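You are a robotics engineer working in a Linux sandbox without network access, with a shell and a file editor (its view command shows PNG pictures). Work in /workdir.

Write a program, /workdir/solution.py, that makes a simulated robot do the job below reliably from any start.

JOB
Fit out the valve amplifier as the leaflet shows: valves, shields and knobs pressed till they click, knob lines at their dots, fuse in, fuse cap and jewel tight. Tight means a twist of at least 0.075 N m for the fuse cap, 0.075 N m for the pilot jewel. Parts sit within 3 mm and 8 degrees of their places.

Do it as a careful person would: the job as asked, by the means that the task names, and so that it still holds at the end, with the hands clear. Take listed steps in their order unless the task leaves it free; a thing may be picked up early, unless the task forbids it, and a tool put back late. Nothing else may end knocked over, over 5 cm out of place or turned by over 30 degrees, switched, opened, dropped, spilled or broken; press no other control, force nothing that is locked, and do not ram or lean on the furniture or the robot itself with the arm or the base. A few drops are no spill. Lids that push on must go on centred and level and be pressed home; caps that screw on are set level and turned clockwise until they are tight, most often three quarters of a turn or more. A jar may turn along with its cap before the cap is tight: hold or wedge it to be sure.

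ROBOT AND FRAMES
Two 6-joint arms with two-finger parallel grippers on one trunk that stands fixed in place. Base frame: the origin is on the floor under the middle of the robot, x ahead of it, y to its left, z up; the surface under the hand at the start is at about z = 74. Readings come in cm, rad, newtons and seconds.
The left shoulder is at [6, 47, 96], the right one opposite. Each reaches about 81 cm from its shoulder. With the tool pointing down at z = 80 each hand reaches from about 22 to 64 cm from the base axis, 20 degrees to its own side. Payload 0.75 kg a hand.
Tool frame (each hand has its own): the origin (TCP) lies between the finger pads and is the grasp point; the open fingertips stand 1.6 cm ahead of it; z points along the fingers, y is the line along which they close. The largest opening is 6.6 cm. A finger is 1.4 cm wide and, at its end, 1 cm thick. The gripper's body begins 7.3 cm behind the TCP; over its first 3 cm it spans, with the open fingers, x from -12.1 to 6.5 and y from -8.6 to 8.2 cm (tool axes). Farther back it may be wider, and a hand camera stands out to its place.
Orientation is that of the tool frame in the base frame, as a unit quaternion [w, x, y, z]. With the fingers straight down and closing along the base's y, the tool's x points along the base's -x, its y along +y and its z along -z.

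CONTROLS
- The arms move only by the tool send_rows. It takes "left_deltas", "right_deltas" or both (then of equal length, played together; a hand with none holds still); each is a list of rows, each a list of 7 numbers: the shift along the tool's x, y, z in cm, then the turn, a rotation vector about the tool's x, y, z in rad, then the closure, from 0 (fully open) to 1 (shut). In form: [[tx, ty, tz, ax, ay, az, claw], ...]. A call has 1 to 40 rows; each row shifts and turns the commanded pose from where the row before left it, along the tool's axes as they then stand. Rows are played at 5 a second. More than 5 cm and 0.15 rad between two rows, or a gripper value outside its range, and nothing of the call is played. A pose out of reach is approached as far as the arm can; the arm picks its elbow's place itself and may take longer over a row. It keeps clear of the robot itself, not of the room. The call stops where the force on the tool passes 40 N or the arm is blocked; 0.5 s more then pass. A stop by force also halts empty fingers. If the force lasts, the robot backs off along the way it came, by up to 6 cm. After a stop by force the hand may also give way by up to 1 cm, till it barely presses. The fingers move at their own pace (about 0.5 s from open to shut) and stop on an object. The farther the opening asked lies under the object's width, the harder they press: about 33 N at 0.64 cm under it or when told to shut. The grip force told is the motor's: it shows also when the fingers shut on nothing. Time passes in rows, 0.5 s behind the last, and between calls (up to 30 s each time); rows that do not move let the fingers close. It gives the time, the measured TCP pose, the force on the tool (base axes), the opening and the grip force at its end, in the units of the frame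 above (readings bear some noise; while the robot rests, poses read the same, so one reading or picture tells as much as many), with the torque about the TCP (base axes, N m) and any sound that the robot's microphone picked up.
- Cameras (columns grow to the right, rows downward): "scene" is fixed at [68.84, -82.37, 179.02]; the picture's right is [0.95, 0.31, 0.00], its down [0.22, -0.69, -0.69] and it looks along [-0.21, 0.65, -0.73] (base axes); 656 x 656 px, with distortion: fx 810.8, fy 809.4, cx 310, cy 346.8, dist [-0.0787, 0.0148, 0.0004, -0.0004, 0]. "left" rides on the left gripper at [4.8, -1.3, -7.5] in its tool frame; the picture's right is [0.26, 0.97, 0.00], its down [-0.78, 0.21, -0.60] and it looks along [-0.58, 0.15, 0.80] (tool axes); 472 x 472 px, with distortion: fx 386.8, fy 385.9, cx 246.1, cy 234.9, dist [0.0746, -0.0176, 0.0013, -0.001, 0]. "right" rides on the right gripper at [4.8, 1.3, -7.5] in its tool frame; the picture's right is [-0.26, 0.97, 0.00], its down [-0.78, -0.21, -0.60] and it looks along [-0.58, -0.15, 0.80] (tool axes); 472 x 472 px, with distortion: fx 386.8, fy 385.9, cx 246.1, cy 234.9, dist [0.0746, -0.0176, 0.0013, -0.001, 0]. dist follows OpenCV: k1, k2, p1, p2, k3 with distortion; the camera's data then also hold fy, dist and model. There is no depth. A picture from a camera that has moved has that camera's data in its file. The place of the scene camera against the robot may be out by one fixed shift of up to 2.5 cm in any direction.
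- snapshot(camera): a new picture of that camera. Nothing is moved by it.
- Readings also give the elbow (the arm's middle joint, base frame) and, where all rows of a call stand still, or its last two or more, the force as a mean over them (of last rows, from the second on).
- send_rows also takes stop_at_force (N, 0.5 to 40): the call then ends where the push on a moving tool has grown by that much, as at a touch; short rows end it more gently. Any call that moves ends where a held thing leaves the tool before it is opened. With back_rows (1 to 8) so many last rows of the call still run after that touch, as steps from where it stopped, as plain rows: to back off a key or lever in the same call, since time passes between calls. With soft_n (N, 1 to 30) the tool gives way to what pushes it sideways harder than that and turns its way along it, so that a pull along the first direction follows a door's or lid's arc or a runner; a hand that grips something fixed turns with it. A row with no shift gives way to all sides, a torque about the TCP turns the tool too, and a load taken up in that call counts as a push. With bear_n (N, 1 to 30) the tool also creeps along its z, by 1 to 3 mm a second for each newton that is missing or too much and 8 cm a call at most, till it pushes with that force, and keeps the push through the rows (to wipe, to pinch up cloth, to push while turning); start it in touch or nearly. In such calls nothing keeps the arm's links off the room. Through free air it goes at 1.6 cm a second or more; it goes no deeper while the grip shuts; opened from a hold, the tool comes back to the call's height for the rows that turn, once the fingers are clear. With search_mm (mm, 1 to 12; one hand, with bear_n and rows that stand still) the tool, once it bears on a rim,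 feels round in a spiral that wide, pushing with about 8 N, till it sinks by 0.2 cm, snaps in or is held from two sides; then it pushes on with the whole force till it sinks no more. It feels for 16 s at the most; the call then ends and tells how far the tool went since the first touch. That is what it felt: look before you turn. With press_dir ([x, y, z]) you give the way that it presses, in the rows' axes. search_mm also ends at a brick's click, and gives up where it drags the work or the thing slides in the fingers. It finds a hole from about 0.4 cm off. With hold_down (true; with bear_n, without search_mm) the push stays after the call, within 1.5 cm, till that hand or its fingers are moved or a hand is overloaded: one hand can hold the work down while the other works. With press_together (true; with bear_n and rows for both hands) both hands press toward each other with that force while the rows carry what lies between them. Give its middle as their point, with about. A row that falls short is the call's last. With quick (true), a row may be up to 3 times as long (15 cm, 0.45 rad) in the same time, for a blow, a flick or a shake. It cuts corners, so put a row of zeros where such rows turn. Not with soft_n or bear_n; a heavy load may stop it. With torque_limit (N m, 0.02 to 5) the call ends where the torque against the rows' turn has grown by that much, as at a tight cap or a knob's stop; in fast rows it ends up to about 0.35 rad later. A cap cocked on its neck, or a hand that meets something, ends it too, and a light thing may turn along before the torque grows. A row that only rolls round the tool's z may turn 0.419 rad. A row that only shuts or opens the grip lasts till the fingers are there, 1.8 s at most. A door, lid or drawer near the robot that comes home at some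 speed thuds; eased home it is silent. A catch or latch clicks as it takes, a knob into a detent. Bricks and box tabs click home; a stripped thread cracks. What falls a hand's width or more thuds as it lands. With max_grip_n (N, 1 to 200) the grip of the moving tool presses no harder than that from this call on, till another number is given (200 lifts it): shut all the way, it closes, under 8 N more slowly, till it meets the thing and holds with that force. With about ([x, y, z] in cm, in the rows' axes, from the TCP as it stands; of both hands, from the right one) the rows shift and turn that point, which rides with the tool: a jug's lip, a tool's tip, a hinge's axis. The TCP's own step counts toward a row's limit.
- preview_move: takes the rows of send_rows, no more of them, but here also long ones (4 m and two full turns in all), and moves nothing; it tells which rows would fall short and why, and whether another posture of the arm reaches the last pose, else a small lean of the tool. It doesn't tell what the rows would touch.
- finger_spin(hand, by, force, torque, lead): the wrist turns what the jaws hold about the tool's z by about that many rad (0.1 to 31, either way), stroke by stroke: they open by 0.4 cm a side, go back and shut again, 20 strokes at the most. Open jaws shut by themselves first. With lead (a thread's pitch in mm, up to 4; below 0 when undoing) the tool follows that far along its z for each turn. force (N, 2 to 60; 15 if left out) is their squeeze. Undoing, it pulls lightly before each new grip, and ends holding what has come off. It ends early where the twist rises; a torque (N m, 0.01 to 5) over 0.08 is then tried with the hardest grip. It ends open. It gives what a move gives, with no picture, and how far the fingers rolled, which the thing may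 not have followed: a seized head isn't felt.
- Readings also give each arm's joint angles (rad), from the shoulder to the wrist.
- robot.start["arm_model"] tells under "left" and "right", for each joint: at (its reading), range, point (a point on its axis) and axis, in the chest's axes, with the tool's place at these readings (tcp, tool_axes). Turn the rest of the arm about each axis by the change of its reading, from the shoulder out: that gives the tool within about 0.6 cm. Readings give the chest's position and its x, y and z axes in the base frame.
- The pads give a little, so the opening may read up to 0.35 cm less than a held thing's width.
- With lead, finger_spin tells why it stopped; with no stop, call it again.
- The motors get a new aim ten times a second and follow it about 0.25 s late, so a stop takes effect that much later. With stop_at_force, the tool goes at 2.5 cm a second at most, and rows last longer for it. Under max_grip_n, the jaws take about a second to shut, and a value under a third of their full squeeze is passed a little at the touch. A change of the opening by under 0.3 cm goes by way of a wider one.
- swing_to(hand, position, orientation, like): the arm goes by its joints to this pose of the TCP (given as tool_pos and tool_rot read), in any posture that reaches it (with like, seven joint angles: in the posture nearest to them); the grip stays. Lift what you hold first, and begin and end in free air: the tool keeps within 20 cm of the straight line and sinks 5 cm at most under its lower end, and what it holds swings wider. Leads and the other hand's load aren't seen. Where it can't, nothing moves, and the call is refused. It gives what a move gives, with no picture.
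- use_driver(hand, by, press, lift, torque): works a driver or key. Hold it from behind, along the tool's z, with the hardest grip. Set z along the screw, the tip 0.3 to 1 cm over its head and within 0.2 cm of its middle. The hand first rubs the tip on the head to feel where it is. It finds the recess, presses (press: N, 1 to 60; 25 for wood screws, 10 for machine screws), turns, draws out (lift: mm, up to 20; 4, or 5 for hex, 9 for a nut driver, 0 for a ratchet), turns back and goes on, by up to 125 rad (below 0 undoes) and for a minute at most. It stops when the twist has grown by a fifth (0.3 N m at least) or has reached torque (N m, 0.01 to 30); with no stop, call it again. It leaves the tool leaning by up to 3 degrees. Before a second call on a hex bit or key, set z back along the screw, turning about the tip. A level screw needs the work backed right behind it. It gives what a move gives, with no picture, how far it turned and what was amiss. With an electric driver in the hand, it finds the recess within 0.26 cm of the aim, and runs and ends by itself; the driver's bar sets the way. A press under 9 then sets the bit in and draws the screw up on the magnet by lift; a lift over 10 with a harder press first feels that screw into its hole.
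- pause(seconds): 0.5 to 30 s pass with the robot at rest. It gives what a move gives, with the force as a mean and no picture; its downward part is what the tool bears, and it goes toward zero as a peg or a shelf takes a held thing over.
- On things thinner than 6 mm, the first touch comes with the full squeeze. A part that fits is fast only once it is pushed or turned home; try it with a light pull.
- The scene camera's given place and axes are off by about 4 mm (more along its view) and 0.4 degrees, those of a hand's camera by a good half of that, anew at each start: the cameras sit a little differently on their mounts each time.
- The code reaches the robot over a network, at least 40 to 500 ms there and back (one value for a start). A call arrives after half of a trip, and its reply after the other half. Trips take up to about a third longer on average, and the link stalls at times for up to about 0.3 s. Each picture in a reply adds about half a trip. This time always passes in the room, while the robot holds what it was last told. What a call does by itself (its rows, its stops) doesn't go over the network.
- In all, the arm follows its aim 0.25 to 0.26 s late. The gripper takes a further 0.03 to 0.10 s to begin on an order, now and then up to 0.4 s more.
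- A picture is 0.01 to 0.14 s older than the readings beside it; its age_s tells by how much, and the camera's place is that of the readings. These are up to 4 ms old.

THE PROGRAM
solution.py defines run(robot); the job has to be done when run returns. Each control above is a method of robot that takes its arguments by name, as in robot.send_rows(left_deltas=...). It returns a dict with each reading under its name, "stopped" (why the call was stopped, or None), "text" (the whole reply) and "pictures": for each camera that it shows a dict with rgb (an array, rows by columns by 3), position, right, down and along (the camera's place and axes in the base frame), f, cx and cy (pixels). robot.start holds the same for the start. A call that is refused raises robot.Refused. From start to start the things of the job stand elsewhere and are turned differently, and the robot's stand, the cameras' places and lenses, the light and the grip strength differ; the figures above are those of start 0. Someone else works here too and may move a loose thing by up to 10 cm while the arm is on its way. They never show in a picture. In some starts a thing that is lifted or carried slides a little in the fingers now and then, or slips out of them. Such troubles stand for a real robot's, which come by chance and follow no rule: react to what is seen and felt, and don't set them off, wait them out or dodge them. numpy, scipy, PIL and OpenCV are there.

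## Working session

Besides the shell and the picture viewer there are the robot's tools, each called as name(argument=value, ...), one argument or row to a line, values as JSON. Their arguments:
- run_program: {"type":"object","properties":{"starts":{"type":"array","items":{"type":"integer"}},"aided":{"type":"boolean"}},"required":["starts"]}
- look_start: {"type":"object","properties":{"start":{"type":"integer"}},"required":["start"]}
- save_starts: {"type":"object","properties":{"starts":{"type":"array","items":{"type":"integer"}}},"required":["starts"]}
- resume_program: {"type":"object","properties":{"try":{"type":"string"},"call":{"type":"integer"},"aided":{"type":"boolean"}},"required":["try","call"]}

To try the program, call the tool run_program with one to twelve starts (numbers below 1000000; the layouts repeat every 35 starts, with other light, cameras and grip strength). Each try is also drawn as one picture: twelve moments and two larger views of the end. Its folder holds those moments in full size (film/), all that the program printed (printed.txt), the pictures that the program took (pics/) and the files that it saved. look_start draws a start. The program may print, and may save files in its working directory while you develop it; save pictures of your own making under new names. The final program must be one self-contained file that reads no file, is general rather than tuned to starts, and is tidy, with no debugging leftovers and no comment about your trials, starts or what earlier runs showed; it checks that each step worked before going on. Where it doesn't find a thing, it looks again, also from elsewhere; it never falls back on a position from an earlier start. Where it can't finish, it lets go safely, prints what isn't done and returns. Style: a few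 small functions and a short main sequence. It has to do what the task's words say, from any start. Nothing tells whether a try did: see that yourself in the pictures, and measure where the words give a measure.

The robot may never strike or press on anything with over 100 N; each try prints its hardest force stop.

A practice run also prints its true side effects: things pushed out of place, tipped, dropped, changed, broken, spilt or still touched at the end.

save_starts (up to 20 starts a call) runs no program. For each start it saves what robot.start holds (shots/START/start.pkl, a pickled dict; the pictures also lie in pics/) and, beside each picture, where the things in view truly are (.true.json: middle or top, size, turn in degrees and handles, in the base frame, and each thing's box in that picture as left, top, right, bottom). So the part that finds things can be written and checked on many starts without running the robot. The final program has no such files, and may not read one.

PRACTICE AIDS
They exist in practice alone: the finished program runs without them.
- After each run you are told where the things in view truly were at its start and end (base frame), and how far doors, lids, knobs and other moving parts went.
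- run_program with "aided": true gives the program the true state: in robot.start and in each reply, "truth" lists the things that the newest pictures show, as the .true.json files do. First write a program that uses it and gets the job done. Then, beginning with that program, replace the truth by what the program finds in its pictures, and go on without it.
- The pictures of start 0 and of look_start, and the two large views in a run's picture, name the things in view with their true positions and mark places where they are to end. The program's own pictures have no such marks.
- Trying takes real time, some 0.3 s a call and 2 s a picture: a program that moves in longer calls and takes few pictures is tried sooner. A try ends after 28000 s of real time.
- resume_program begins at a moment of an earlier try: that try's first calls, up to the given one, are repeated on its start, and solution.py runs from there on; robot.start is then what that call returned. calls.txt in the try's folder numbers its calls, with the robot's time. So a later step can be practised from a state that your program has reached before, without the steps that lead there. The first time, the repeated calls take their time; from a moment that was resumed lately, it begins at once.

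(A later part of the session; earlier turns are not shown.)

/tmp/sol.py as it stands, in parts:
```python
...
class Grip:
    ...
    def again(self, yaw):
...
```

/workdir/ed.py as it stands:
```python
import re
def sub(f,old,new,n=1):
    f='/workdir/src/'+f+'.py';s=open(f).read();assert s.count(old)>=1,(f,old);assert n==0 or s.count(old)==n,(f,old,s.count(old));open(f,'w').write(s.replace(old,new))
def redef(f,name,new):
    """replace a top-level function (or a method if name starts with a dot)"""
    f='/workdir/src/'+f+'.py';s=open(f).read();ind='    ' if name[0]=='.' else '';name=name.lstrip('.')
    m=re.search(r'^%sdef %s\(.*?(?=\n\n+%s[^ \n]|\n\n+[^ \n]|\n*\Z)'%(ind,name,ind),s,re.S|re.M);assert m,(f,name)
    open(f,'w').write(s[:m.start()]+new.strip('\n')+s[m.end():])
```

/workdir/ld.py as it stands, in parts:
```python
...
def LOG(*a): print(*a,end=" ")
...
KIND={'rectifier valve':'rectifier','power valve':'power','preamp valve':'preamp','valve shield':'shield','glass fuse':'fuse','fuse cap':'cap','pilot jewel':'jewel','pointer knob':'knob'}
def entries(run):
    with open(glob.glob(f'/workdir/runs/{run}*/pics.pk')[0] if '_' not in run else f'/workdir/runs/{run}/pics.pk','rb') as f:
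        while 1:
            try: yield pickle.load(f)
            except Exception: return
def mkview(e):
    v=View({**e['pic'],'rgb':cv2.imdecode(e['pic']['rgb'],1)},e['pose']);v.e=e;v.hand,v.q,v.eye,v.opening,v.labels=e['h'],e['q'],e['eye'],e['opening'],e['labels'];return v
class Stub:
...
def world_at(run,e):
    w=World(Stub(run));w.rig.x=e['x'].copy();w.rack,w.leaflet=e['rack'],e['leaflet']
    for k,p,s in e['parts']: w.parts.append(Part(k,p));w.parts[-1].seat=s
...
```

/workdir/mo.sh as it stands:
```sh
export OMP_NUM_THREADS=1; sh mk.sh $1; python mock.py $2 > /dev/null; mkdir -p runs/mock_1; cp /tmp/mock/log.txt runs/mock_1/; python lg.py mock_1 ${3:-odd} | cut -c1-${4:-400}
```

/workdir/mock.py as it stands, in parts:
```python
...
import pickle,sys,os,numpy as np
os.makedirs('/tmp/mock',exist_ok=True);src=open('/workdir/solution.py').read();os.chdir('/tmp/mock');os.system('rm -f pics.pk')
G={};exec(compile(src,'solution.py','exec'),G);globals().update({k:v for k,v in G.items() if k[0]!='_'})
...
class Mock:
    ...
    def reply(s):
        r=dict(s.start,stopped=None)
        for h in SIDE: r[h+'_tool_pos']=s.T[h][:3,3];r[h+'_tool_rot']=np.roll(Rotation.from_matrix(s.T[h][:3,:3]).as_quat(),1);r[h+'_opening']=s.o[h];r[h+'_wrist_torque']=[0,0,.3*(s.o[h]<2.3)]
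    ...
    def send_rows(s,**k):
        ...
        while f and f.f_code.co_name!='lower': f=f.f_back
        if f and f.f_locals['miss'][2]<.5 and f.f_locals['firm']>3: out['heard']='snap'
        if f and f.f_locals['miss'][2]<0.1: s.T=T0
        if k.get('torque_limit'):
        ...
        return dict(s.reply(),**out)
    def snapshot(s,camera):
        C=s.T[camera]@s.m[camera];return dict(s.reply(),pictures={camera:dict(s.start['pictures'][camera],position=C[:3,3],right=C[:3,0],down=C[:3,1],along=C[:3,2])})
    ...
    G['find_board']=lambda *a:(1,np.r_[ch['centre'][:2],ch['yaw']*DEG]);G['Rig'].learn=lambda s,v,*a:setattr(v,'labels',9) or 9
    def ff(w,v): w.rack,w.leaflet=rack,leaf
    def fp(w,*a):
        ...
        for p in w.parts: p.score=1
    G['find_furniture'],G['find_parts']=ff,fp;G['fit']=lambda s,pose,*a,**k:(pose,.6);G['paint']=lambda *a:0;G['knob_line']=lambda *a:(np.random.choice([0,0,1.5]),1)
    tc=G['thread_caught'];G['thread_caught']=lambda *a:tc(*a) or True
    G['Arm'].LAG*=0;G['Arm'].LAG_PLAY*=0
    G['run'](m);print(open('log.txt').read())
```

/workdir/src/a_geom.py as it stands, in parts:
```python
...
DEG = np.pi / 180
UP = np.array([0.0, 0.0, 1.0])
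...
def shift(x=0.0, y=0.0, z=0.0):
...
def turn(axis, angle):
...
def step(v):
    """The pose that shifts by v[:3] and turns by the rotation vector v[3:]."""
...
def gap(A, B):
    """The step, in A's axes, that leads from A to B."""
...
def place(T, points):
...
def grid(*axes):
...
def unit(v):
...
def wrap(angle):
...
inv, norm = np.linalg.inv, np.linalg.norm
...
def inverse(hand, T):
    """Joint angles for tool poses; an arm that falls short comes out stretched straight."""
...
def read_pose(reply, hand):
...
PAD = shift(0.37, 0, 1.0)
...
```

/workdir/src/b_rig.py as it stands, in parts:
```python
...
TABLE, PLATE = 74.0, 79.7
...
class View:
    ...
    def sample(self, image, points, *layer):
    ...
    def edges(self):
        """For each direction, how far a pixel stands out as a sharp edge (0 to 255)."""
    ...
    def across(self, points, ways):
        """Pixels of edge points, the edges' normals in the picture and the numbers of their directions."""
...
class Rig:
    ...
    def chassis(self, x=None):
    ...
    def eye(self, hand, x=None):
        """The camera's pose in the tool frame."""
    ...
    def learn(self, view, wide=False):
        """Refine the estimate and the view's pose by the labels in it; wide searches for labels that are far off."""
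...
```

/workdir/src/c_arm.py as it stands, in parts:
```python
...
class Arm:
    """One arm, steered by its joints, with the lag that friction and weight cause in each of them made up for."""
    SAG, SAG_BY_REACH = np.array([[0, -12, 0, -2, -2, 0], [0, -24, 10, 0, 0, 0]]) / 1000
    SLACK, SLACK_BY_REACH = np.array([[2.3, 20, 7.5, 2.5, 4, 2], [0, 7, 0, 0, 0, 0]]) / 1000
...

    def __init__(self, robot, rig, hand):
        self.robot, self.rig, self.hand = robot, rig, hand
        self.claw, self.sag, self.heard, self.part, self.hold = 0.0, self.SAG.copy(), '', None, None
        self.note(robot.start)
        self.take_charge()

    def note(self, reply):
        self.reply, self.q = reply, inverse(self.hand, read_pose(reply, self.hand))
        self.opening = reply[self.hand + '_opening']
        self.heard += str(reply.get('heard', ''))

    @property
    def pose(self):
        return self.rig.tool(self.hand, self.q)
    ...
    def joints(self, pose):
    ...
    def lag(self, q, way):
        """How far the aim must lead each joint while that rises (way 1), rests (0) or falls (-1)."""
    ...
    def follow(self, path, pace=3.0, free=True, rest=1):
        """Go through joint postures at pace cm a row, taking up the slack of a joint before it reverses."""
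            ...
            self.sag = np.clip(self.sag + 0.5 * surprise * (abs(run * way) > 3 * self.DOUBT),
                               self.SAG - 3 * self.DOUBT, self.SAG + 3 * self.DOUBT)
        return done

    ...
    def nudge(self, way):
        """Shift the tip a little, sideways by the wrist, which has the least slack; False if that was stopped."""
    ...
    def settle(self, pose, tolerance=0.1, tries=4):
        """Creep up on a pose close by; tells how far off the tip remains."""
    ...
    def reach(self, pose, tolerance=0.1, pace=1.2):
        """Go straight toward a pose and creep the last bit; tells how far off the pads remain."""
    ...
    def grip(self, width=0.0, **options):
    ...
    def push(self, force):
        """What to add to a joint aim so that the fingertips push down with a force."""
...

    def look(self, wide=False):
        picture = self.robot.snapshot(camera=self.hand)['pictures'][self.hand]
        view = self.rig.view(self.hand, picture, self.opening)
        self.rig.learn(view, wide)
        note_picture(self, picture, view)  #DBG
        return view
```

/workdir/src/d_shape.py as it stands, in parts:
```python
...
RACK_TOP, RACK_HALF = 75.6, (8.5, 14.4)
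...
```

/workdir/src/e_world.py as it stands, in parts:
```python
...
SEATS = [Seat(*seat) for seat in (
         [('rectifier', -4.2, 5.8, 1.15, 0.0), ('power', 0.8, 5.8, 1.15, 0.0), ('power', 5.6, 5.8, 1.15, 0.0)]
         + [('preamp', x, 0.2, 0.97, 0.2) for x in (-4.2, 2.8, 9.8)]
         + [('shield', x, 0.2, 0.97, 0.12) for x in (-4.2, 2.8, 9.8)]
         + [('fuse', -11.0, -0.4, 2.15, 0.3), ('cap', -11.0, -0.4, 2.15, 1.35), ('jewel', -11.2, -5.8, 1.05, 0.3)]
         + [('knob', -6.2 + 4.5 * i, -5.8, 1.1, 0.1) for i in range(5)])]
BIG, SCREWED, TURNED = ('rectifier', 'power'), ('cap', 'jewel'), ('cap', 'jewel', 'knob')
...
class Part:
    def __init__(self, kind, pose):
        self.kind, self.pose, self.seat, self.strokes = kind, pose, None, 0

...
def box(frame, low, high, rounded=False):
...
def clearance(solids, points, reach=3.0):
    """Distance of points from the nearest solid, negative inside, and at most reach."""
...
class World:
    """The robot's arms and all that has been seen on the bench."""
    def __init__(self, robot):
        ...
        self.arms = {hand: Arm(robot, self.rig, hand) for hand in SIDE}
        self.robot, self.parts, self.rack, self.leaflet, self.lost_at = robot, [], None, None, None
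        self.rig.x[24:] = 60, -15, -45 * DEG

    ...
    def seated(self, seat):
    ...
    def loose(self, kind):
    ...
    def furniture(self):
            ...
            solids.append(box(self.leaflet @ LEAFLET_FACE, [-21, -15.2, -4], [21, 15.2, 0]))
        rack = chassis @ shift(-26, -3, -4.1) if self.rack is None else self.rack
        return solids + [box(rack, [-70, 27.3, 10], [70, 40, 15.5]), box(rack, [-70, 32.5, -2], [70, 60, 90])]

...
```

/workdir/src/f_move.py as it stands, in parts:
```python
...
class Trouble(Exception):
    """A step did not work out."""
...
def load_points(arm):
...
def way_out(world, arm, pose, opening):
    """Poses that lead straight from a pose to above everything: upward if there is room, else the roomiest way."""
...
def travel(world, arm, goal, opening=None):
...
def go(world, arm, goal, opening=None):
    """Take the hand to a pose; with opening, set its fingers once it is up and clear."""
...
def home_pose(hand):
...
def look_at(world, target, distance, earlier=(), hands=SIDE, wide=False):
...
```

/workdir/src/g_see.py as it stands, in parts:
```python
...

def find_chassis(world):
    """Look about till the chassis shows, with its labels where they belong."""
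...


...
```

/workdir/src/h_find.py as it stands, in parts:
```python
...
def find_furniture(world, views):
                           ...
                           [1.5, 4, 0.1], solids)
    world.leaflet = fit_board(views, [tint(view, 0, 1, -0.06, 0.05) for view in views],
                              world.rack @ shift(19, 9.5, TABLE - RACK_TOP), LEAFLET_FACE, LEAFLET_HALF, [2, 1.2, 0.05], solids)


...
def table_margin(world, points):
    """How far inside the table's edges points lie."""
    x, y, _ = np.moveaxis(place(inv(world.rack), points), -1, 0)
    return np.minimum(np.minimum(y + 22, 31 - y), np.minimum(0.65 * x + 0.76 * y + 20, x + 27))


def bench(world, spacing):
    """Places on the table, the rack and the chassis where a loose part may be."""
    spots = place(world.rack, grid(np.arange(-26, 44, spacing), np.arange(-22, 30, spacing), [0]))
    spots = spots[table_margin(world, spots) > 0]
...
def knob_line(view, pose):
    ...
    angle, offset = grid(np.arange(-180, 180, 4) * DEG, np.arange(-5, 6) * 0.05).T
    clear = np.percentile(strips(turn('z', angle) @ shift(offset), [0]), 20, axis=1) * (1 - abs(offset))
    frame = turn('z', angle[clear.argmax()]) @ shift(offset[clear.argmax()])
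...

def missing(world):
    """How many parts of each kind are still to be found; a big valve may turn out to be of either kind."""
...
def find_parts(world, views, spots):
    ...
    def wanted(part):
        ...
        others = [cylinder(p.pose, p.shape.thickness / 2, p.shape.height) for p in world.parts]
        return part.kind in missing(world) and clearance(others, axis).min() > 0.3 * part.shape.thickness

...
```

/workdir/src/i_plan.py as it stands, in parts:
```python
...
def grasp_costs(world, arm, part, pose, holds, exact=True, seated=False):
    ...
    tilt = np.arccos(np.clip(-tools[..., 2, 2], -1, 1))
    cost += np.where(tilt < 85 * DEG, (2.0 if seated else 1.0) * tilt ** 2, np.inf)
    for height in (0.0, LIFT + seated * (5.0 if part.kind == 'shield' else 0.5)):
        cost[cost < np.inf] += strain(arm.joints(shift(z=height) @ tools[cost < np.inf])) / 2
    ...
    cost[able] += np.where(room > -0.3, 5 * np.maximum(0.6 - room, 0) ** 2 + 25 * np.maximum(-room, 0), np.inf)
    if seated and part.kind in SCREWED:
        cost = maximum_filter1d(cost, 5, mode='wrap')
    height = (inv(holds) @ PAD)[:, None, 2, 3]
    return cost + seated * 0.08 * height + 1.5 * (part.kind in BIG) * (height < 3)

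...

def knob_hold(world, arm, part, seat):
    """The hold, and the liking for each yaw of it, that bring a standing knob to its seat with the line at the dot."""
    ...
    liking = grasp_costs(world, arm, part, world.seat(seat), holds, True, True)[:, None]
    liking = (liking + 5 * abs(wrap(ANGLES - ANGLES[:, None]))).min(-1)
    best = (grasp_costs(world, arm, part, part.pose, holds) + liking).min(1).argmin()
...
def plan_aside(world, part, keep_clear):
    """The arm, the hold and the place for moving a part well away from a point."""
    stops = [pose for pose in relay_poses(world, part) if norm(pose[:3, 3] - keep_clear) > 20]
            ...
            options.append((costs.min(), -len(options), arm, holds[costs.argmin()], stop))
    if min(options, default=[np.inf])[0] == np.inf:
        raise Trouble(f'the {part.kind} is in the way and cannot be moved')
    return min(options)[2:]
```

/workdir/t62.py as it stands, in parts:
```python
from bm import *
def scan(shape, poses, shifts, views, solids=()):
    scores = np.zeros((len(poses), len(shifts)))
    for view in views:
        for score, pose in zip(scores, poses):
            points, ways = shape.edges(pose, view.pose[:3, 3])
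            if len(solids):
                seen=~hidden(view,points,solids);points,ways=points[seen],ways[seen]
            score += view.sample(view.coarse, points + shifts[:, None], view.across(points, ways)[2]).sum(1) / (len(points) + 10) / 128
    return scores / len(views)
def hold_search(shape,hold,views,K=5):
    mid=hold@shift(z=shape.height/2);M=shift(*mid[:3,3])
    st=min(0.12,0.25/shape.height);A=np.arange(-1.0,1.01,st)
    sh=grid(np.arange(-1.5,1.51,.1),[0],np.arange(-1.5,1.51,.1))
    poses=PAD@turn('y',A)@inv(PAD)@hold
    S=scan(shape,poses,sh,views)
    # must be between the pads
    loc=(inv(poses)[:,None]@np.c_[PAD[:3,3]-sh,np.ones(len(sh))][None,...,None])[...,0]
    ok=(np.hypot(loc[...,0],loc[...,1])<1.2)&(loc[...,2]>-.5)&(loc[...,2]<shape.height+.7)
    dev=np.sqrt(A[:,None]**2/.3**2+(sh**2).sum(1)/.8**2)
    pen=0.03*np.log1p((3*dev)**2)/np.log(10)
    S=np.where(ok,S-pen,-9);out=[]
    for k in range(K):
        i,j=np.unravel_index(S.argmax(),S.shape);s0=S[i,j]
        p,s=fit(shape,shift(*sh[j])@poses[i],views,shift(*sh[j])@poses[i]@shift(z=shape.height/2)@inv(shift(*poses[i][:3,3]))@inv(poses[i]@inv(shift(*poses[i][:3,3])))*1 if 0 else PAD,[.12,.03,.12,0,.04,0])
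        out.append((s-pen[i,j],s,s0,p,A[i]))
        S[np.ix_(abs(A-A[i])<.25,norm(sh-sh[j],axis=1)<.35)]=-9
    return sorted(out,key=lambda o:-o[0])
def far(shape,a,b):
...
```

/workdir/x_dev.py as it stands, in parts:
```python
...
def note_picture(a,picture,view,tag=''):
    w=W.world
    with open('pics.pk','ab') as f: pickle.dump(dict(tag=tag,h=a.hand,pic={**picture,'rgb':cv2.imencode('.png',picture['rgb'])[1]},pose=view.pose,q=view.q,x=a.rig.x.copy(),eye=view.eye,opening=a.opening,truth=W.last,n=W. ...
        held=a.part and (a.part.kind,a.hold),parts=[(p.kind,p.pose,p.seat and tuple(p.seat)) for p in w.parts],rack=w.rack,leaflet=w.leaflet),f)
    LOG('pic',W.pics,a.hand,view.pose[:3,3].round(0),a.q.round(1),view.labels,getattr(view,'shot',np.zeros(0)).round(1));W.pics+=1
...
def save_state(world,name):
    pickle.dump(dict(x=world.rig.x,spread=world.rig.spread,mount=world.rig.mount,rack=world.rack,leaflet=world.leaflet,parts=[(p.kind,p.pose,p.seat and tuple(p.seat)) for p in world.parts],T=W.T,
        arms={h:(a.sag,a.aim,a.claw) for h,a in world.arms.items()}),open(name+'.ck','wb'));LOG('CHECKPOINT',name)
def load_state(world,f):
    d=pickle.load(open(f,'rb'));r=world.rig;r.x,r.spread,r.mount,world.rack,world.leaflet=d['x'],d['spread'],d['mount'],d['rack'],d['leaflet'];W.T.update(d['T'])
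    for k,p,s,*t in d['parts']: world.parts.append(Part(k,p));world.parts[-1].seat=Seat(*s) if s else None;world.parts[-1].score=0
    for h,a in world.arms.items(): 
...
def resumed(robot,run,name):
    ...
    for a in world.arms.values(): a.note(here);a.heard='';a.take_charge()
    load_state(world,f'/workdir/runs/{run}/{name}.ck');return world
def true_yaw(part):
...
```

```bash
cd /workdir; export OMP_NUM_THREADS=1; python - <<'EOF'
from ed import *
# arm
sub('c_arm',"SAG, SAG_BY_REACH = np.array([[0, -12, 0,","SAG, SAG_BY_REACH = np.array([[0, -16, -1,")
sub('c_arm',"""        self.claw, self.sag, self.heard, self.part, self.hold = 0.0, self.SAG.copy(), '', None, None
""","""        self.claw, self.sag, self.part, self.hold, self.views = 0.0, self.SAG, None, None, []
        self.heard, self.clicks = '', 0
""")
redef('c_arm','.note','''
    def note(self, reply):
        self.reply, self.q = reply, inverse(self.hand, read_pose(reply, self.hand))
        self.opening, sound = reply[self.hand + '_opening'], str(reply.get('heard', ''))
        self.heard += sound
        self.clicks += sound.count('snap') - sound.count('pop')
''')
redef('c_arm','.look','''
    def look(self, wide=False):
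        self.note(self.robot.snapshot(camera=self.hand))
        view = self.rig.view(self.hand, self.reply['pictures'][self.hand], self.opening)
        self.rig.learn(view, wide)
        note_picture(self, self.reply['pictures'][self.hand], view)  #DBG
        self.views = self.views[-2:] + [view]
        return view
''')
sub('c_arm',"self.SAG - 3 * self.DOUBT, self.SAG + 3 * self.DOUBT)","self.SAG - 3.5 * self.DOUBT, self.SAG + 3.5 * self.DOUBT)")
# world
sub('e_world',"self.kind, self.pose, self.seat, self.strokes = kind, pose, None, 0","self.kind, self.pose, self.seat, self.strokes, self.done = kind, pose, None, 0, False")
sub('e_world',"""        self.robot, self.parts, self.rack, self.leaflet, self.lost_at = robot, [], None, None, None
""","""        self.parts, self.ghosts, self.lost_at = [], [], None
        self.table = self.rack = self.leaflet = None
""")
sub('e_world',"""        rack = chassis @ shift(-26, -3, -4.1) if self.rack is None else self.rack
        return solids + [box(rack, [-70, 27.3, 10], [70, 40, 15.5]), box(rack, [-70, 32.5, -2], [70, 60, 90])]""",
"""        table = chassis @ shift(-26, -3, -4.1) if self.table is None else self.table
        return solids + [box(table, [-70, 27.3, 10], [70, 40, 15.5]), box(table, [-70, 32.5, -2], [70, 60, 90])]""")
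sub('h_find',"    world.leaflet = fit_board(","    world.table = world.rack\n    world.leaflet = fit_board(")
sub('h_find',"x, y, _ = np.moveaxis(place(inv(world.rack), points), -1, 0)","x, y, _ = np.moveaxis(place(inv(world.table), points), -1, 0)")
sub('h_find',"spots = place(world.rack, grid(np.arange(-26","spots = place(world.table, grid(np.arange(-26")
sub('h_find',"axis=1) * (1 - abs(offset))","axis=1) * (1 - abs(offset))")
sub('h_find',"[0]), 20, axis=1)","[0]), 30, axis=1)")
sub('h_find',"""        return part.kind in missing(world) and clearance(others, axis).min() > 0.3 * part.shape.thickness""",
"""        ghosts = [ghost for ghost in world.ghosts if ghost.kind == part.kind and apart(part.shape, ghost.pose, part.pose) < 1]
        return part.kind in missing(world) and not ghosts and clearance(others, axis).min() > 0.3 * part.shape.thickness""")
sub('g_see','''def find_chassis(world):''','''def scan(shape, poses, shifts, views, solids=()):
    """How well the widened edges of the views suit a shape at each of some poses under each of some shifts."""
    scores = np.zeros((len(poses), len(shifts)))
    for view in views:
        for score, pose in zip(scores, poses):
            points, ways = shape.edges(pose, view.pose[:3, 3])
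            seen = np.flatnonzero(in_sight(view, points, solids))
            few = seen[::1 + len(seen) // 80]
            hits = view.sample(view.coarse, points[few] + shifts[:, None], view.across(points[few], ways[few])[2])
            score += hits.sum(1) / (len(few) + 10) / 128
    return scores / len(views)


def apart(shape, poses, others):
    """How far the end of a shape that moves most is shifted from one pose to another."""
    return norm(place(poses - others, [[0, 0, 0], [0, 0, shape.height]]), axis=-1).max(-1)


def best_few(shape, poses, scores, count):
    """The poses with the highest scores that differ clearly from each other."""
    for _ in range(count):
        best = poses[np.unravel_index(scores.argmax(), scores.shape)]
        scores = np.where(apart(shape, poses, best) < 0.5, -9, scores)
        yield best


def find_chassis(world):''')
sub('h_find','''def missing(world):''','''def recapture(world, part, views, reach):
    """Find a resting part anew, within reach of its place and turned any way; tells how sure that is."""
    before, ground, short = part.pose, part.middle * [1, 1, 0] + support(world, part.middle) * UP, part.shape.height < 2.5
    yaws = np.arange(0, 2 * np.pi, 0.5 / part.shape.height)
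    ways = [(90, yaw) for yaw in yaws if short or part.lying] + [(0, 0), (180, 0)] * short
    poses = np.array([before] + [shift(*ground) @ resting(part.kind, *way) for way in ways])
    shifts = grid(*[np.arange(-reach, reach, 0.13)] * 2, [0])
    scores = scan(part.shape, poses, shifts, views, world.solids(part)) - 0.015 * norm(shifts, axis=1)
    found = []
    for part.pose in [before, *best_few(part.shape, shift(*shifts.T) @ poses[:, None], scores, 3)]:
        score = refit(world, part, views, 0.15)
        found.append((score - 0.02 * min(apart(part.shape, part.pose, before), 2.5), score, -len(found), part.pose))
    _, score, _, part.pose = max(found)
    return score


def follow_rack(world, views, point):
    """Move the rack and the parts on it to where the views show those of them that are near a point."""
    riders = [part for part in world.parts if part.pose is not None and support(world, part.middle) == RACK_TOP]
    near = [part for part in riders if norm(part.middle - point) < 10]
    x, y, yaw = grid(*[np.arange(-10, 11) * 0.15] * 2, np.arange(-4, 5) * 0.02).T
    moves = shift(*point) @ shift(x, y) @ turn('z', yaw) @ shift(*-point)
    score = sum(scan(part.shape, [part.pose], place(moves, [part.middle])[:, 0] - part.middle, views, world.solids(part))[0]
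                for part in near) - 0.1 * np.hypot(x, y) - 1.5 * abs(yaw)
    if len(near) > 1 and score.max() > score[len(score) // 2] + 0.15:
        LOG('rack', len(near), '%.2f %.2f' % (score.max(), score[len(score) // 2]), x[score.argmax()].round(2), y[score.argmax()].round(2), yaw[score.argmax()].round(2))  #DBG
        world.rack = moves[score.argmax()] @ world.rack
        for part in riders:
            part.pose = moves[score.argmax()] @ part.pose


def missing(world):''')
# plan
sub('i_plan',"""    cost += np.where(tilt < 85 * DEG, (2.0 if seated else 1.0) * tilt ** 2, np.inf)
""","""    delicate = seated * (1.0 + (part.kind == 'shield'))
    cost += np.where(tilt < 85 * DEG, (1 + delicate) * tilt ** 2, np.inf)
""")
sub('i_plan',"""    if seated and part.kind in SCREWED:
        cost = maximum_filter1d(cost, 5, mode='wrap')
""","""    if seated and part.kind in SCREWED:
        cost[able] += 10 * np.maximum(0.55 - arm.joints(tools)[:, 4], 0)
        cost = maximum_filter1d(cost, 5, mode='wrap')
""")
sub('i_plan',"cost + seated * 0.08 * height +","cost + 0.08 * delicate ** 2 * height +")
sub('i_plan',"liking = (liking + 5 * abs(wrap(ANGLES - ANGLES[:, None]))).min(-1)","liking = (liking + off_line(ANGLES - ANGLES[:, None])).min(-1)")
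sub('i_plan','''def knob_hold(''','''def off_line(angle):
    """The cost of putting a knob on so far turned from its dot."""
    return 2.0 * (abs(wrap(angle)) > 0.1) + 0.5 * abs(wrap(angle))


def knob_hold(''')
sub('i_plan','''    if min(options, default=[np.inf])[0] == np.inf:
        raise Trouble(f'the {part.kind} is in the way and cannot be moved')
    return min(options)[2:]''','''    return min(options)[2:] if options and min(options)[0] < 12 else None''')
sub('i_plan','"""The arm, the hold and the place for moving a part well away from a point."""','"""The arm, the hold and the place for moving a part well away from a point, if that can be done."""')
EOF
cat > src/j_hand.py <<'EOF'


# ---------------------------------------------------------------- picking up and setting down

def lose(world, part, where):
    world.parts.remove(part)
    world.lost_at = where


def locate(world, arm, part):
    """Look closely at a loose part from several sides and bring its pose up to date; tells how far it was off."""
    before, views = part.pose, []
    for count, enough in ((2, 0.27), (2, 0.2)):
        for _ in range(count):
            view = look_at(world, part.middle, 19, views, [arm.hand]) or look_at(world, part.middle, 19, views)
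            views += filter(None, [view])
        part.pose = before if len(views) > 2 else part.pose
        if views:
            follow_rack(world, views, part.middle)
            score = recapture(world, part, views, 2.0)
            LOG('locate %.2f %.1f' % (score, apart(part.shape, part.pose, before)), miss(world, part))  #DBG
            if score > enough:
                return apart(part.shape, part.pose, before)
    part.pose = before
    world.ghosts.append(part)
    lose(world, part, part.middle)
    raise Trouble(f'the {part.kind} is no longer where it was')


def sight(world, arm, part, tool):
    """Hover before a grasp and trim the part's pose by the hand's own picture; False if that doesn't show it there."""
    travel(world, arm, tool @ shift(z=-BACK), open_width(part))
    views, other, solids = [arm.look().moved(arm.pose @ arm.rig.eye(arm.hand))], copy(part), world.solids(part)
    spread = [0.15, 0.15, 0.1, 0, 0, 0.05 * part.lying / part.shape.height ** 0.5]
    pose, score = fit(part.shape, part.pose, views, shift(*part.middle), spread, solids)
    shifts = grid(*[np.arange(-25, 26) * 0.1] * 2, [0])
    scores = scan(part.shape, [pose], shifts, views, solids)[0]
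    lead = scores.max() - scores[norm(shifts, axis=1) < 0.35].max()
    LOG('sight %.2f lead %.2f' % (score, lead), ((pose - part.pose)[:3, 3] * 10).round(), miss(world, part, pose))  #DBG
    if score > 0.15 and lead < 0.08:
        part.pose = pose
    return part.pose is pose


def gripped(tool, pose):
    """The pose, in the tool frame, that a part takes as the fingers shut on it."""
    hold = inv(tool) @ pose
    foot, axis = hold[:3, 3], hold[:3, 2]
    touch = foot + axis * (axis @ (PAD[:3, 3] - foot))
    swing = step(np.r_[0, 0, 0, np.cross(axis, unit(axis * [1, 0, 1]))])
    return shift(*touch * [1, 0, 1]) @ swing @ shift(*-touch) @ hold


def close_in(arm, tool):
    """Bring the open fingers about a part."""
    if arm.reach(tool) > 0.4:
        arm.line(tool @ shift(z=-BACK))
        raise Trouble('the hand did not get to its place')


def pick(world, arm, part, hold, liking=0.0):
    grasp = best_grasp(world, arm, part, part.pose, hold, liking=liking)
    if not sight(world, arm, part, part.pose @ grasp):
        if locate(world, arm, part) > 0.6:
            raise Trouble(f'the {part.kind} has moved')
        grasp = best_grasp(world, arm, part, part.pose, hold, liking=liking)
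        sight(world, arm, part, part.pose @ grasp)
    close_in(arm, part.pose @ grasp)
    start = arm.pose
    arm.grip(max_grip_n=200)
    LOG('grip', arm.opening, 'skew %d'%(np.arcsin((inv(start)@part.pose)[1,2])/DEG), (gap(part.pose @ grasp, start)[:3] * 10).round(), (gap(start, arm.pose)[:3] * 10).round())  #DBG
    arm.part, arm.hold, arm.views = part, gripped(arm.pose, part.pose), []
    if not arm.holding:
        let_go(arm)
        raise Trouble(f'the fingers missed the {part.kind}')
    part.pose = None
    if not arm.line(shift(z=LIFT) @ arm.pose, 0.6):
        raise Trouble(f'the {part.kind} did not come up')
    arm.look()


def let_go(arm):
    """Open the fingers and draw them back from their part."""
    arm.grip(open_width(arm.part, arm.part.seat))
    arm.part = None
    arm.line(arm.pose @ shift(z=-BACK))


def slip(poses, hold):
    """How unlikely it is that a part has slipped and swung in the fingers from one hold to others."""
    moved = inv(inv(hold) @ PAD) @ inv(poses) @ PAD
    x, y, z = np.moveaxis((inv(poses) @ PAD - inv(hold) @ PAD)[..., :3, 3], -1, 0)
    swing = norm((poses - hold)[..., :3, 2], axis=-1)
    return 0.018 * np.log1p((x * x + y * y) / 0.2 ** 2 + (z / 0.35) ** 2 + (swing / 0.08) ** 2)


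def measure_hold(arm):
    """Correct the hold by the last pictures, in which the part stays while all else moves; tells by how much."""
    if not arm.holding:
        raise Trouble(f'the {arm.part.kind} slipped out of the fingers')
    shape, before = arm.part.shape, arm.hold
    views = [view.moved(arm.rig.eye(arm.hand)) for view in arm.views]
    swung = PAD @ turn('y', np.arange(-1.0, 1.01, min(0.1, 0.3 / shape.height))) @ inv(PAD) @ before
    shifts = grid(np.arange(-16, 17) * 0.1, [0], np.arange(-16, 17) * 0.1)
    poses = shift(*shifts.T) @ swung[:, None]
    x, y, z = np.moveaxis((inv(poses) @ PAD)[..., :3, 3], -1, 0)
    scores = scan(shape, swung, shifts, views) - slip(poses, before)
    scores[(np.hypot(x, y) > 1.2) | (z < -0.5) | (z > shape.height + 0.7)] = -9
    found = [fit(shape, pose, views, PAD, [0.12, 0.03, 0.12, 0, 0.025, 0]) for pose in (before, *best_few(shape, poses, scores, 3))]
    arm.hold, score = max(found, key=lambda f: f[1] - slip(f[0], before))
    LOG('hold %.2f/%.2f' % (score, found[0][1]), (gap(PAD, arm.hold@inv(before)@PAD) * [10, 10, 10, 57, 57, 57])[[0,2,4]].round(), miss(world, arm.part, arm.views[-1].pose @ inv(views[0].pose) @ arm.hold, True), 'L%d'%arm.views[-1].labels)  #DBG
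    if arm.part.kind == 'knob':
        line, clear = max((knob_line(view, arm.hold) for view in views), key=lambda found: found[1])
        LOG('line %d %.2f' % (line / DEG, clear))  #DBG
        arm.hold = arm.hold @ turn('z', line * (clear > 0.2))
    return max(apart(shape, arm.hold, before), 3 * norm(gap(before, arm.hold)[3:]))


def hover(world, arm, choose, height):
    """Carry the part above the pose that choose finds for its hold; gives the tool pose that takes it there."""
    for _ in range(4):
        pose = choose()
        top = way_out(world, arm, shift(z=height) @ pose @ inv(arm.hold), arm.opening)[-1]
        travel(world, arm, top)
        arm.look()
        if measure_hold(arm) < 0.6:
            go(world, arm, shift(z=height) @ pose @ inv(arm.hold))
            view = arm.look()
            if measure_hold(arm) < 0.6:
                return arm.pose @ arm.rig.eye(arm.hand) @ inv(view.pose) @ pose @ inv(arm.hold)
    raise Trouble(f'the {arm.part.kind} does not stay still in the fingers')


def lower(arm, tool, rim, gentle, firm):
    """Feel the way down to a pose, pushing gently at a rim that high above it and firmly once past that.

    Gives how far the foot of the held part ends from its place."""
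    for _ in range(3):
        way = arm.miss(shift(z=rim) @ tool)
        if way[2] < -0.12:
            arm.nudge(np.maximum(way, -0.25))
    start, miss, force = arm.pose, -arm.miss(tool), 0.0
    lead, top = arm.lag(arm.q, np.arange(6) == 1), miss[2]
    for _ in range(30):
        height = miss[2]
        q = arm.joints(shift(z=height - top - 0.25) @ start)
        moved = arm.send([q + lead + arm.push(np.maximum(force - 3 * Arm.SUPPLE, 0))])
        miss = -arm.miss(tool)
        LOG('  f', force, (miss * 10).round(1), 'F', np.round(arm.reply[arm.hand + '_contact_force']), arm.heard)  #DBG
        force += 3.0 * (height - miss[2] < 0.1)
        if not moved or arm.clicked or force > np.interp(rim - miss[2], [0.05, 0.3], [gentle, firm]) or (
                norm(miss[:2]) > 0.7 or miss[2] < -0.5):
            break
    arm.send([arm.q + lead])
    return miss


def set_down(world, arm, poses):
    """Put the held part down at the best of these poses, leaning if the hand has no room otherwise."""
    part, leans, chosen = arm.part, np.arange(-30, 31, 7.5) * DEG, []

    def choose():
        holds = PAD @ turn('y', leans) @ inv(PAD) @ arm.hold
        costs = np.array([grasp_costs(world, arm, part, pose, holds) for pose in poses])
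        costs += (3 if part.kind in SQUAT else 40) * abs(leans)[:, None]
        if costs.min() == np.inf:
            raise Trouble(f'the hand finds no room to put down the {part.kind}')
        spot, lean, yaw = np.unravel_index(costs.argmin(), costs.shape)
        chosen.append(poses[spot] @ YAWS[yaw])
        leaning = chosen[-1] @ inv(holds[lean]) @ arm.hold
        level, lowest = (place(T @ inv(arm.hold), load_points(arm))[:, 2].min() for T in (chosen[-1], leaning))
        LOG('down', place(inv(world.rack), chosen[-1][None, :3, 3])[0].round(), 'lean %d' % (leans[lean] / DEG))  #DBG
        return shift(z=level - lowest) @ leaning

    tool = hover(world, arm, choose, LIFT)
    arm.reach(shift(z=0.5) @ tool, 0.2)
    arm.heard = ''
    lower(arm, tool, 0.0, 3, 3)
    part.pose = shift(*(arm.pose @ arm.hold - chosen[-1])[:2, 3]) @ chosen[-1]
    let_go(arm)


def empty_hands(world):
    """Set down what a hand still holds, and note what has fallen out of one."""
    for arm in world.arms.values():
        arm.send([], 2)
        if arm.holding and not arm.part.seat:
            set_down(world, arm, relay_poses(world, arm.part))
        elif arm.part is not None:
            if not arm.part.seat:
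                lose(world, arm.part, arm.pose[:3, 3])
            let_go(arm)
EOF
cat > src/k_seat.py <<'EOF'


# ---------------------------------------------------------------- fitting the parts

PUSHES = {'rectifier': (9, 21), 'power': (9, 21), 'preamp': (12, 21), 'shield': (3, 15), 'knob': (6, 15)}  # N
COVERED = {'shield': 5.6, 'cap': 2.15}  # how high above its seat a part passes the top of the one that it covers
SPOTS = grid(*[np.arange(-12, 13) * 0.03] * 2, [0])  # where a seat may be, about where it is thought to be
THREAD, TIGHT = 17, 0.17  # full strokes that a thread is long; the torque, in N m, that is beyond the joints' friction


def entry_pose(world, arm, seat):
    """How the held part goes on: a knob with its line toward its dot, a screw ready for its first stroke."""
    grasp = best_grasp(world, arm, arm.part, world.seat(seat), arm.hold, True, off_line(ANGLES) * (seat.kind == 'knob'))
    return world.seat(seat) @ grasp @ arm.hold @ turn('z', STROKE / 2 * (seat.kind in SCREWED))


def stroke(arm, axis, tool, start, end, force=0.0):
    """Turn a tool pose about an upright axis from one angle to another; False if the hand was stopped."""
    angles = np.linspace(start, end, 2 + int(abs(end - start) / 0.1))[1:]
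    return arm.follow(arm.joints(axis @ turn('z', angles) @ inv(axis) @ tool) + arm.push(force), 1.5, not force)


def thread_caught(arm, axis):
    """Give a cap its first stroke and try it with a light pull."""
    start = arm.pose
    stroke(arm, axis, start, 0.0, -STROKE, 3.0)
    aim, height = arm.aim, arm.pose[2, 3]
    arm.send([arm.joints(shift(z=0.4) @ arm.pose) + arm.lag(arm.q, -1.0 * (np.arange(6) == 1)) - arm.push(3.0)], 2)
    caught = arm.pose[2, 3] - height < 0.25 and arm.holding
    LOG('pull %.2f' % (arm.pose[2, 3] - height))  #DBG
    if caught:
        return arm.send([aim]) or True
    stroke(arm, axis, shift(z=0.4) @ start, -STROKE, 0.0)
    return False


def gone_in(world, arm, seat, depth):
    """Whether the held part, which has sunk so far under the rim, is in its seat."""
    if seat.kind in SCREWED:
        return depth > 0.2 and thread_caught(arm, world.seat(seat))
    if seat.kind == 'fuse' and depth > 1.2:
        before, arm.views = arm.hold, []
        arm.look()
        measure_hold(arm)
        return arm.hold[:3, 2] @ before[:3, 2] > np.cos(15 * DEG)
    return arm.clicked


def peck(world, arm, seat, tool):
    """Set the part on its seat's rim, each time at the likeliest spot left, till it goes in or meets something else."""
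    rim, clicks = seat.rim - seat.foot, arm.clicks
    odds, drift, height, landings = np.exp(-(norm(SPOTS, axis=1) / 0.19) ** 2), np.zeros(3), rim, []
    for k in range(18):
        spot = SPOTS[(np.exp(-(norm(SPOTS - SPOTS[:, None], axis=-1) / 0.09) ** 2) @ odds).argmax()] - drift
        aim, top = shift(*spot) @ tool, max(rim, height) if k else COVERED.get(seat.kind, rim)
        if k:
            arm.line(shift(z=top + 0.5 - height) @ arm.pose, 0.6)
        arm.reach(shift(z=top + 0.3) @ aim, 0.06, 0.6)
        if top > rim + 2:
            arm.reach(shift(z=rim + 0.3) @ aim, 0.06, 0.6)
        x, y, height = lower(arm, aim, rim, *PUSHES.get(seat.kind, (3, 3)))
        LOG('peck', k, '%.0f,%.0f,%.0f' % (10 * (spot[0] + x), 10 * (spot[1] + y), 10 * height), arm.heard)  #DBG
        if gone_in(world, arm, seat, max([rim] + [h for h in landings if h < rim + 0.6]) - height):
            return True
        if not arm.holding or arm.clicks < clicks or np.hypot(x, y) > 0.6 or not (
                -0.45 < height - rim < (1.6 if seat.kind == 'cap' else 0.6)):
            break
        odds *= 1 - 0.85 * np.exp(-(norm(SPOTS - spot - [x, y, 0], axis=1) / 0.08) ** 2)
        drift, landings = 0.7 * drift + 0.3 * np.clip([x, y, 0], -0.2, 0.2), landings + [height]
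    arm.line(shift(z=COVERED.get(seat.kind, rim) + 1.0 - height) @ arm.pose, 0.6)
    return False


def insert(world, arm, seat):
    """Bring the held part over its seat and push it in, with a new look at its hold whenever it won't go."""
    part, clicks, arm.heard = arm.part, arm.clicks, ''
    for _ in range(3):
        tool = hover(world, arm, lambda: entry_pose(world, arm, seat), COVERED.get(seat.kind, seat.rim - seat.foot) + 1.3)
        if peck(world, arm, seat, tool):
            part.pose, part.seat, part.done = world.seat(seat), seat, seat.kind not in TURNED
            return let_go(arm)
        if arm.clicks < clicks:
            break
    raise Trouble(f'the {part.kind} did not go in')


def take_hold(world, part):
    """Bring the open hand that suits best about a seated part; gives that arm, the part's pose and the tool's."""
    holds = all_holds(part.kind)
    holds = holds[holds[:, 2, 2] < -0.35]
    costs = np.array([grasp_costs(world, arm, part, part.pose, holds, True, True) for arm in world.arms.values()])
    costs = costs + maximum_filter1d(costs, 3, mode='wrap').clip(max=50)
    if costs.min() == np.inf:
        raise Trouble(f'the hand finds no room at the seated {part.kind}')
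    hand, hold, yaw = np.unravel_index(costs.argmin(), costs.shape)
    arm, tool = list(world.arms.values())[hand], part.pose @ YAWS[yaw] @ inv(holds[hold])
    travel(world, arm, tool @ shift(z=-BACK), open_width(part, True))
    view = arm.look()
    drift = arm.pose @ arm.rig.eye(arm.hand) @ inv(view.pose)
    LOG('take', arm.hand, '%d y%d' % (np.arccos(-tool[2, 2]) / DEG, yaw * 15), view.labels, (arm.miss(drift @ arm.pose) * 10).round())  #DBG
    close_in(arm, drift @ tool)
    arm.part, arm.hold, arm.heard = part, holds[hold], 'snap'
    return arm, drift @ part.pose, drift @ tool


def seize(world, arm, squeeze=200):
    """Shut the fingers on a seated part."""
    arm.grip(max_grip_n=squeeze)
    if not arm.holding:
        raise Trouble(f'the fingers missed the {arm.part.kind}')


def twist(world, arm, axis, tool, angle, squeeze=200):
    """Grip a seated part and turn it by one stroke; gives the torque that it held against that."""
    now = inv(axis) @ arm.pose @ inv(tool) @ axis
    stroke(arm, axis, tool, np.arctan2(now[1, 0], now[0, 0]), -angle / 2)
    off = arm.settle(axis @ turn('z', -angle / 2) @ inv(axis) @ tool)
    seize(world, arm, squeeze)
    before=arm.pose  #DBG
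    stroke(arm, axis, tool, -angle / 2, angle / 2, 3.0)
    torque = arm.reply[arm.hand + '_wrist_torque'][2]
    p1,o1,m1=arm.pose,arm.opening,arm.miss(axis @ turn('z', angle / 2) @ inv(axis) @ tool)  #DBG
    if arm.part.kind == 'knob' and not arm.clicked:
        press_again(arm, axis @ turn('z', angle / 2) @ inv(axis) @ tool)
    arm.grip(open_width(arm.part))
    W.tw.append('%d:%d%s/%.0f/%.0f' % (norm(gap(before, p1)[3:]) / DEG, 100*(torque - arm.reply[arm.hand + '_wrist_torque'][2]), '' if o1>1.5 else 'X', off*10, -m1[2]*10))  #DBG
    return torque - arm.reply[arm.hand + '_wrist_torque'][2]


def press_again(arm, tool):
    """Seat a knob that has popped off its catch."""
    for lift in (0.0, 0.3, 0.5):
        arm.reach(shift(z=lift) @ tool)
        lower(arm, tool, 1.0, 15, 15)
        LOG('again', lift, arm.heard)  #DBG
        if arm.clicked:
            return
    arm.line(shift(z=LIFT) @ tool, 0.6)
    arm.part.seat = arm.part.pose = None
    raise Trouble('the knob came off')


def tighten(world, part):
    """Screw a cap down in long strokes, then in short ones till it holds against the fingers."""
    arm, axis, tool = take_hold(world, part)
    torques = [0.0, 0.0]
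    try:  #DBG
      while part.strokes < THREAD + 14:
        torques.append(twist(world, arm, axis, tool, -STROKE if part.strokes < THREAD else -STROKE / 2))
        part.strokes += 1
        if part.strokes > THREAD and np.median(torques[-3:]) > TIGHT:
            break
    finally: LOG('twists', arm.reply[arm.hand + '_grip_force'], *W.tw); W.tw = []  #DBG
    let_go(arm)
    if np.median(torques[-5:]) < TIGHT / 2:
        part.strokes = THREAD - 6
        raise Trouble(f'the {part.kind} does not come tight')


def line_error(world, part):
    """How far the line of a seated knob points past its dot; a knob that isn't there counts as lost."""
    views = []
    for _ in range(3):
        views += filter(None, [look_at(world, part.middle, 18, views)])
        for view in views[-1:]:
            part.pose = world.seat(part.seat)
            pose, score = fit(part.shape, part.pose, [view], part.pose, [0.1, 0.1, 0.05, 0, 0, 0])
            line, clear = knob_line(view, pose)
            LOG('dot %.0f %.2f %.2f' % (line / DEG, clear, score), view.labels, true_yaw(part))  #DBG
            if clear > 0.25:
                return line
    lose(world, part, part.middle)
    raise Trouble('the knob is not on its shaft')


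def point_at_dot(world, part):
    for _ in range(5):
        line = line_error(world, part)
        if abs(line) < 5 * DEG:
            return
        arm, axis, tool = take_hold(world, part)
        count = 1 + int(abs(line) / (35 * DEG))
        for _ in range(count):
            twist(world, arm, axis, tool, -line / count, 12)
        LOG('twists', *W.tw, arm.heard); W.tw = []  #DBG
        let_go(arm)
    raise Trouble('the knob does not point at its dot')


def unlatched(world):
    """How many of the parts that should click have been heard to pop out and not to snap in again."""
    return (sum(part.seat is not None and part.kind in PUSHES for part in world.parts)
            - sum(arm.clicks for arm in world.arms.values()))


def press_home(world, point):
    """Press the seated parts nearest to a point, one by one, till the one that had popped out snaps in."""
    tops = {(part.seat.x, part.seat.y): part for seat in SEATS for part in [world.seated(seat)] if part and part.kind in PUSHES}
    for part in sorted(tops.values(), key=lambda part: norm((part.middle - point)[:2]))[:3]:
        if unlatched(world) > 0:
            arm, _, tool = take_hold(world, part)
            arm.heard, part.done = '', part.kind != 'knob'
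            seize(world, arm)
            lower(arm, tool, 9.0, *PUSHES[part.kind])
            LOG('home', part.kind, arm.heard)  #DBG
            let_go(arm)
EOF
cat > src/m_main.py <<'EOF'


# ---------------------------------------------------------------- the job

def explore(world):
    views = find_chassis(world)[-1:] + calibrate(world, 'right', 5) + calibrate(world, 'left', 4)
    for x, y in ((-26, 14), (-30, 0), (-20, 20), (-26, -8)):
        views += filter(None, [look_at(world, (world.rig.chassis() @ shift(x, y, -4))[:3, 3], 30)])
    find_furniture(world, views)
    spots = bench(world, 0.33)
    survey(world, spots[spots[:, 2] < PLATE], 29, views)


def check_chassis(world):
    """Find the chassis anew, since work on it may have shifted it."""
    rig, before = world.rig, world.rig.chassis()
    rig.spread[24:, 24:] += np.diag([0.6, 0.6, 0.04]) ** 2
    view = look_at(world, (before @ shift(-2, -4))[:3, 3], 25, (), ['right'], True)
    if not (view and view.labels):
        rig.spread[24:, 24:] += np.diag([3, 3, 0.2]) ** 2
        find_chassis(world)
    LOG('chassis', (gap(before, rig.chassis()) * [10, 10, 10, 57, 57, 57])[[0, 1, 5]].round(1))  #DBG
    for part in world.parts:
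        if part.seat:
            part.pose = world.seat(part.seat)


def search(world):
    """Look for missing parts, first about the place where one was last seen and then everywhere."""
    spots = bench(world, 0.33)
    if world.lost_at is not None:
        survey(world, spots[norm((spots - world.lost_at)[:, :2], axis=1) < 13], 24)
    survey(world, spots, 22)
    world.lost_at = None
    if missing(world):
        world.ghosts = []
    LOG('searched', dict(missing(world)), [(p.kind, round(p.score, 2), miss(world, p)) for p in world.parts[-2:]])  #DBG


def choose_part(world, seat):
    """The loose part that is easiest to get into a seat, with whatever stood in its way moved aside."""
    if not world.loose(seat.kind):
        raise Trouble(f'no loose {seat.kind} was found')
    part = min(world.loose(seat.kind), key=lambda part: pick_costs(world, part).min())
    for _ in range(3):
        other = blocker(world, part)
        move = other and plan_aside(world, other, part.middle)
        LOG('aside', other.kind, bool(move)) if other else 0  #DBG
        if not move:
            break
        if locate(world, move[0], other) < 1.0:
            pick(world, move[0], other, move[1])
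            set_down(world, move[0], [move[2]])
    return part


def fetch(world, seat):
    """Get a part of the right kind into a seat, by way of other places and the other hand if need be."""
    part = choose_part(world, seat)
    for _ in range(7):
        cost, arm, hold, stop = plan(world, part, seat)
        if locate(world, arm or world.arms['right'], part) > 0.8:
            continue
        if cost == np.inf:
            break
        upright_knob = stop is None and part.kind == 'knob' and part.pose[2, 2] > 0.5
        pick(world, arm, part, *knob_hold(world, arm, part, seat) if upright_knob else [hold])
        if stop is None:
            return insert(world, arm, seat)
        set_down(world, arm, [stop])
    raise Trouble(f'no way was found to take the {part.kind} to its seat')


def open_seats(world):
    return [seat for seat in SEATS if not (world.seated(seat) and world.seated(seat).done)]


def work_on(world, seat):
    """Fill a seat, see to it that no part has popped out by that, and turn the part if it needs turning."""
    if not world.seated(seat):
        if missing(world) and (world.lost_at is not None or not world.loose(seat.kind)):
            search(world)
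        press_home(world, world.seat(seat)[:3, 3])
        fetch(world, seat)
    part = world.seated(seat)
    if seat.kind in SCREWED:
        tighten(world, part)
        check_chassis(world)
    if seat.kind == 'knob':
        point_at_dot(world, part)
    part.done = True
    press_home(world, part.middle)
    LOG('unlatched', unlatched(world)) if unlatched(world) else 0  #DBG
    world.arms['right'].clicks += unlatched(world)


def fit_out(world):
    """Fill the seats in the leaflet's order, starting afresh on one after a mishap."""
    mishaps, upset = Counter(), False
    while open_seats(world):
        seat = open_seats(world)[0]
        LOG('=====', SEATS.index(seat), seat.kind) if not upset else 0  #DBG
        try:
            if upset:
                empty_hands(world)
                check_chassis(world)
            work_on(world, seat)
            upset = False
            save_state(world, 's%d' % SEATS.index(seat))  #DBG
        except Trouble as trouble:
            mishaps[seat], upset = mishaps[seat] + 1, True
            LOG('TROUBLE', trouble)  #DBG
            if W.n > 2600 or mishaps[seat] > 4: raise  #DBG
            if mishaps[seat] > 7:
                raise
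            print(f'{trouble}; trying again')
EOF
cat > e15.py <<'EOF'
def run(robot):
    robot=W(robot);W.world=world=World(robot)
    try:
        explore(world);LOG('found',dict(missing(world)),[(p.kind[:3],round(float(p.score),2)) for p in world.parts[-4:]]);save_state(world,'s')
        fit_out(world)
        for arm in world.arms.values(): go(world,arm,home_pose(arm.hand))
        W.last=robot.snapshot(camera='scene').get('truth');LOG('END')
    except Exception: trace()
    finally: dump()
EOF
python - <<'EOF'
s=open('/workdir/x_dev.py').read()
s=s.replace("rack=world.rack,leaflet=world.leaflet,parts=[(p.kind,p.pose,p.seat and tuple(p.seat)) for p in world.parts],T=W.T","rack=world.rack,table=world.table,leaflet=world.leaflet,parts=[(p.kind,p.pose,p.seat and tuple(p.seat)) for p in world.parts],T=W.T")
s=s.replace("W.T.update(d['T'])","W.T.update(d['T']);world.table=d.get('table',world.rack)").replace("world.parts[-1].score=0","world.parts[-1].score=0;world.parts[-1].done=bool(s)")
s=s.replace("    load_state(world,f'/workdir/runs/{run}/{name}.ck');return world","    load_state(world,f'/workdir/runs/{run}/{name}.ck');world.arms['right'].clicks+=unlatched(world);return world")
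s=s.replace("with open('pics.pk','ab')","with open('pics%d.pk'%(W.pics//80),'ab')").replace("rack=w.rack,leaflet=w.leaflet),f)","rack=w.rack,table=w.table,leaflet=w.leaflet),f)")
s=s.replace("pic={**picture,'rgb':cv2.imencode('.png',picture['rgb'])[1]}","pic={**picture,'rgb':cv2.imencode('.png',picture['rgb'])[1]}")
open('/workdir/x_dev.py','w').write(s)
s=open('/workdir/ld.py').read()
a=s.index('def entries');b=s.index('def mkview')
s=s[:a]+'''def entries(run):
    for fn in sorted(glob.glob(f'/workdir/runs/{run}/pics*.pk')):
        with open(fn,'rb') as f:
            while 1:
                try: yield pickle.load(f)
                except Exception: break
'''+s[b:]
s=s.replace("w.rack,w.leaflet=e['rack'],e['leaflet']","w.rack,w.leaflet=e['rack'],e['leaflet'];w.table=e.get('table',w.rack)")
open('/workdir/ld.py','w').write(s)
s=open('/workdir/mock.py').read()
s=s.replace("r=dict(s.start,stopped=None)","r=dict(s.start,stopped=None,text='')").replace("rm -f pics.pk","rm -f pics*.pk")
s=s.replace("    def snapshot(","    def swing_to(s,hand,position,orientation,like):\n        s.T[hand]=read_pose({hand+'_tool_pos':position,hand+'_tool_rot':orientation},hand);return s.reply()\n    def snapshot(")
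s=s.replace("w.rack,w.leaflet=rack,leaf","w.rack,w.leaflet,w.table=rack,leaf,rack").replace("G['Arm'].LAG*=0;G['Arm'].LAG_PLAY*=0","A=G['Arm'];A.lag=lambda *a:np.zeros(6);A.DOUBT=A.DOUBT*1e-3;sc=G['scan'];G['scan']=lambda *a:sc(*a)*0-.01*norm(a[2],axis=1)")
s=s.replace("f.f_locals['miss'][2]<.5","'miss' in f.f_locals and f.f_locals['miss'][2]<.5").replace("if f and f.f_locals['miss'][2]<0.1","if f and 'miss' in f.f_locals and f.f_locals['miss'][2]<0.1").replace("f.f_locals['firm']>3: out","f.f_locals['firm']>3 and not f.f_locals['arm'].clicked: out").replace("np.random.choice([0,0,1.5])","np.random.choice([0,0,0,0,0,1.5])")
open('/workdir/mock.py','w').write(s)
EOF
time sh mo.sh e15.py 1 all 330
```

```text
## mock_1 60 calls 4 s
 | charge left [0 0 0 0 0 0] | charge right [0 0 0 0 0 0] | found {} [('kno', 1.0), ('kno', 1.0), ('kno', 1.0), ('shi', 1.0)]
0 rectifier@55 | 6.3 l30/6.3>r15/6.3 | EXC if locate(world, arm or world.arms['right'], part) > 0.8: File "solution.py", line 1382, in locate score = recapture(world, part, views, 2.0) File "solution.py", line 1104, in recapture ways = [(90, yaw) for yaw in yaws if short or part.lying] + [(0, 0), (180, 0)] * short TypeError: can
real	0m4.617s
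user	0m4.301s
sys	0m0.220s
```

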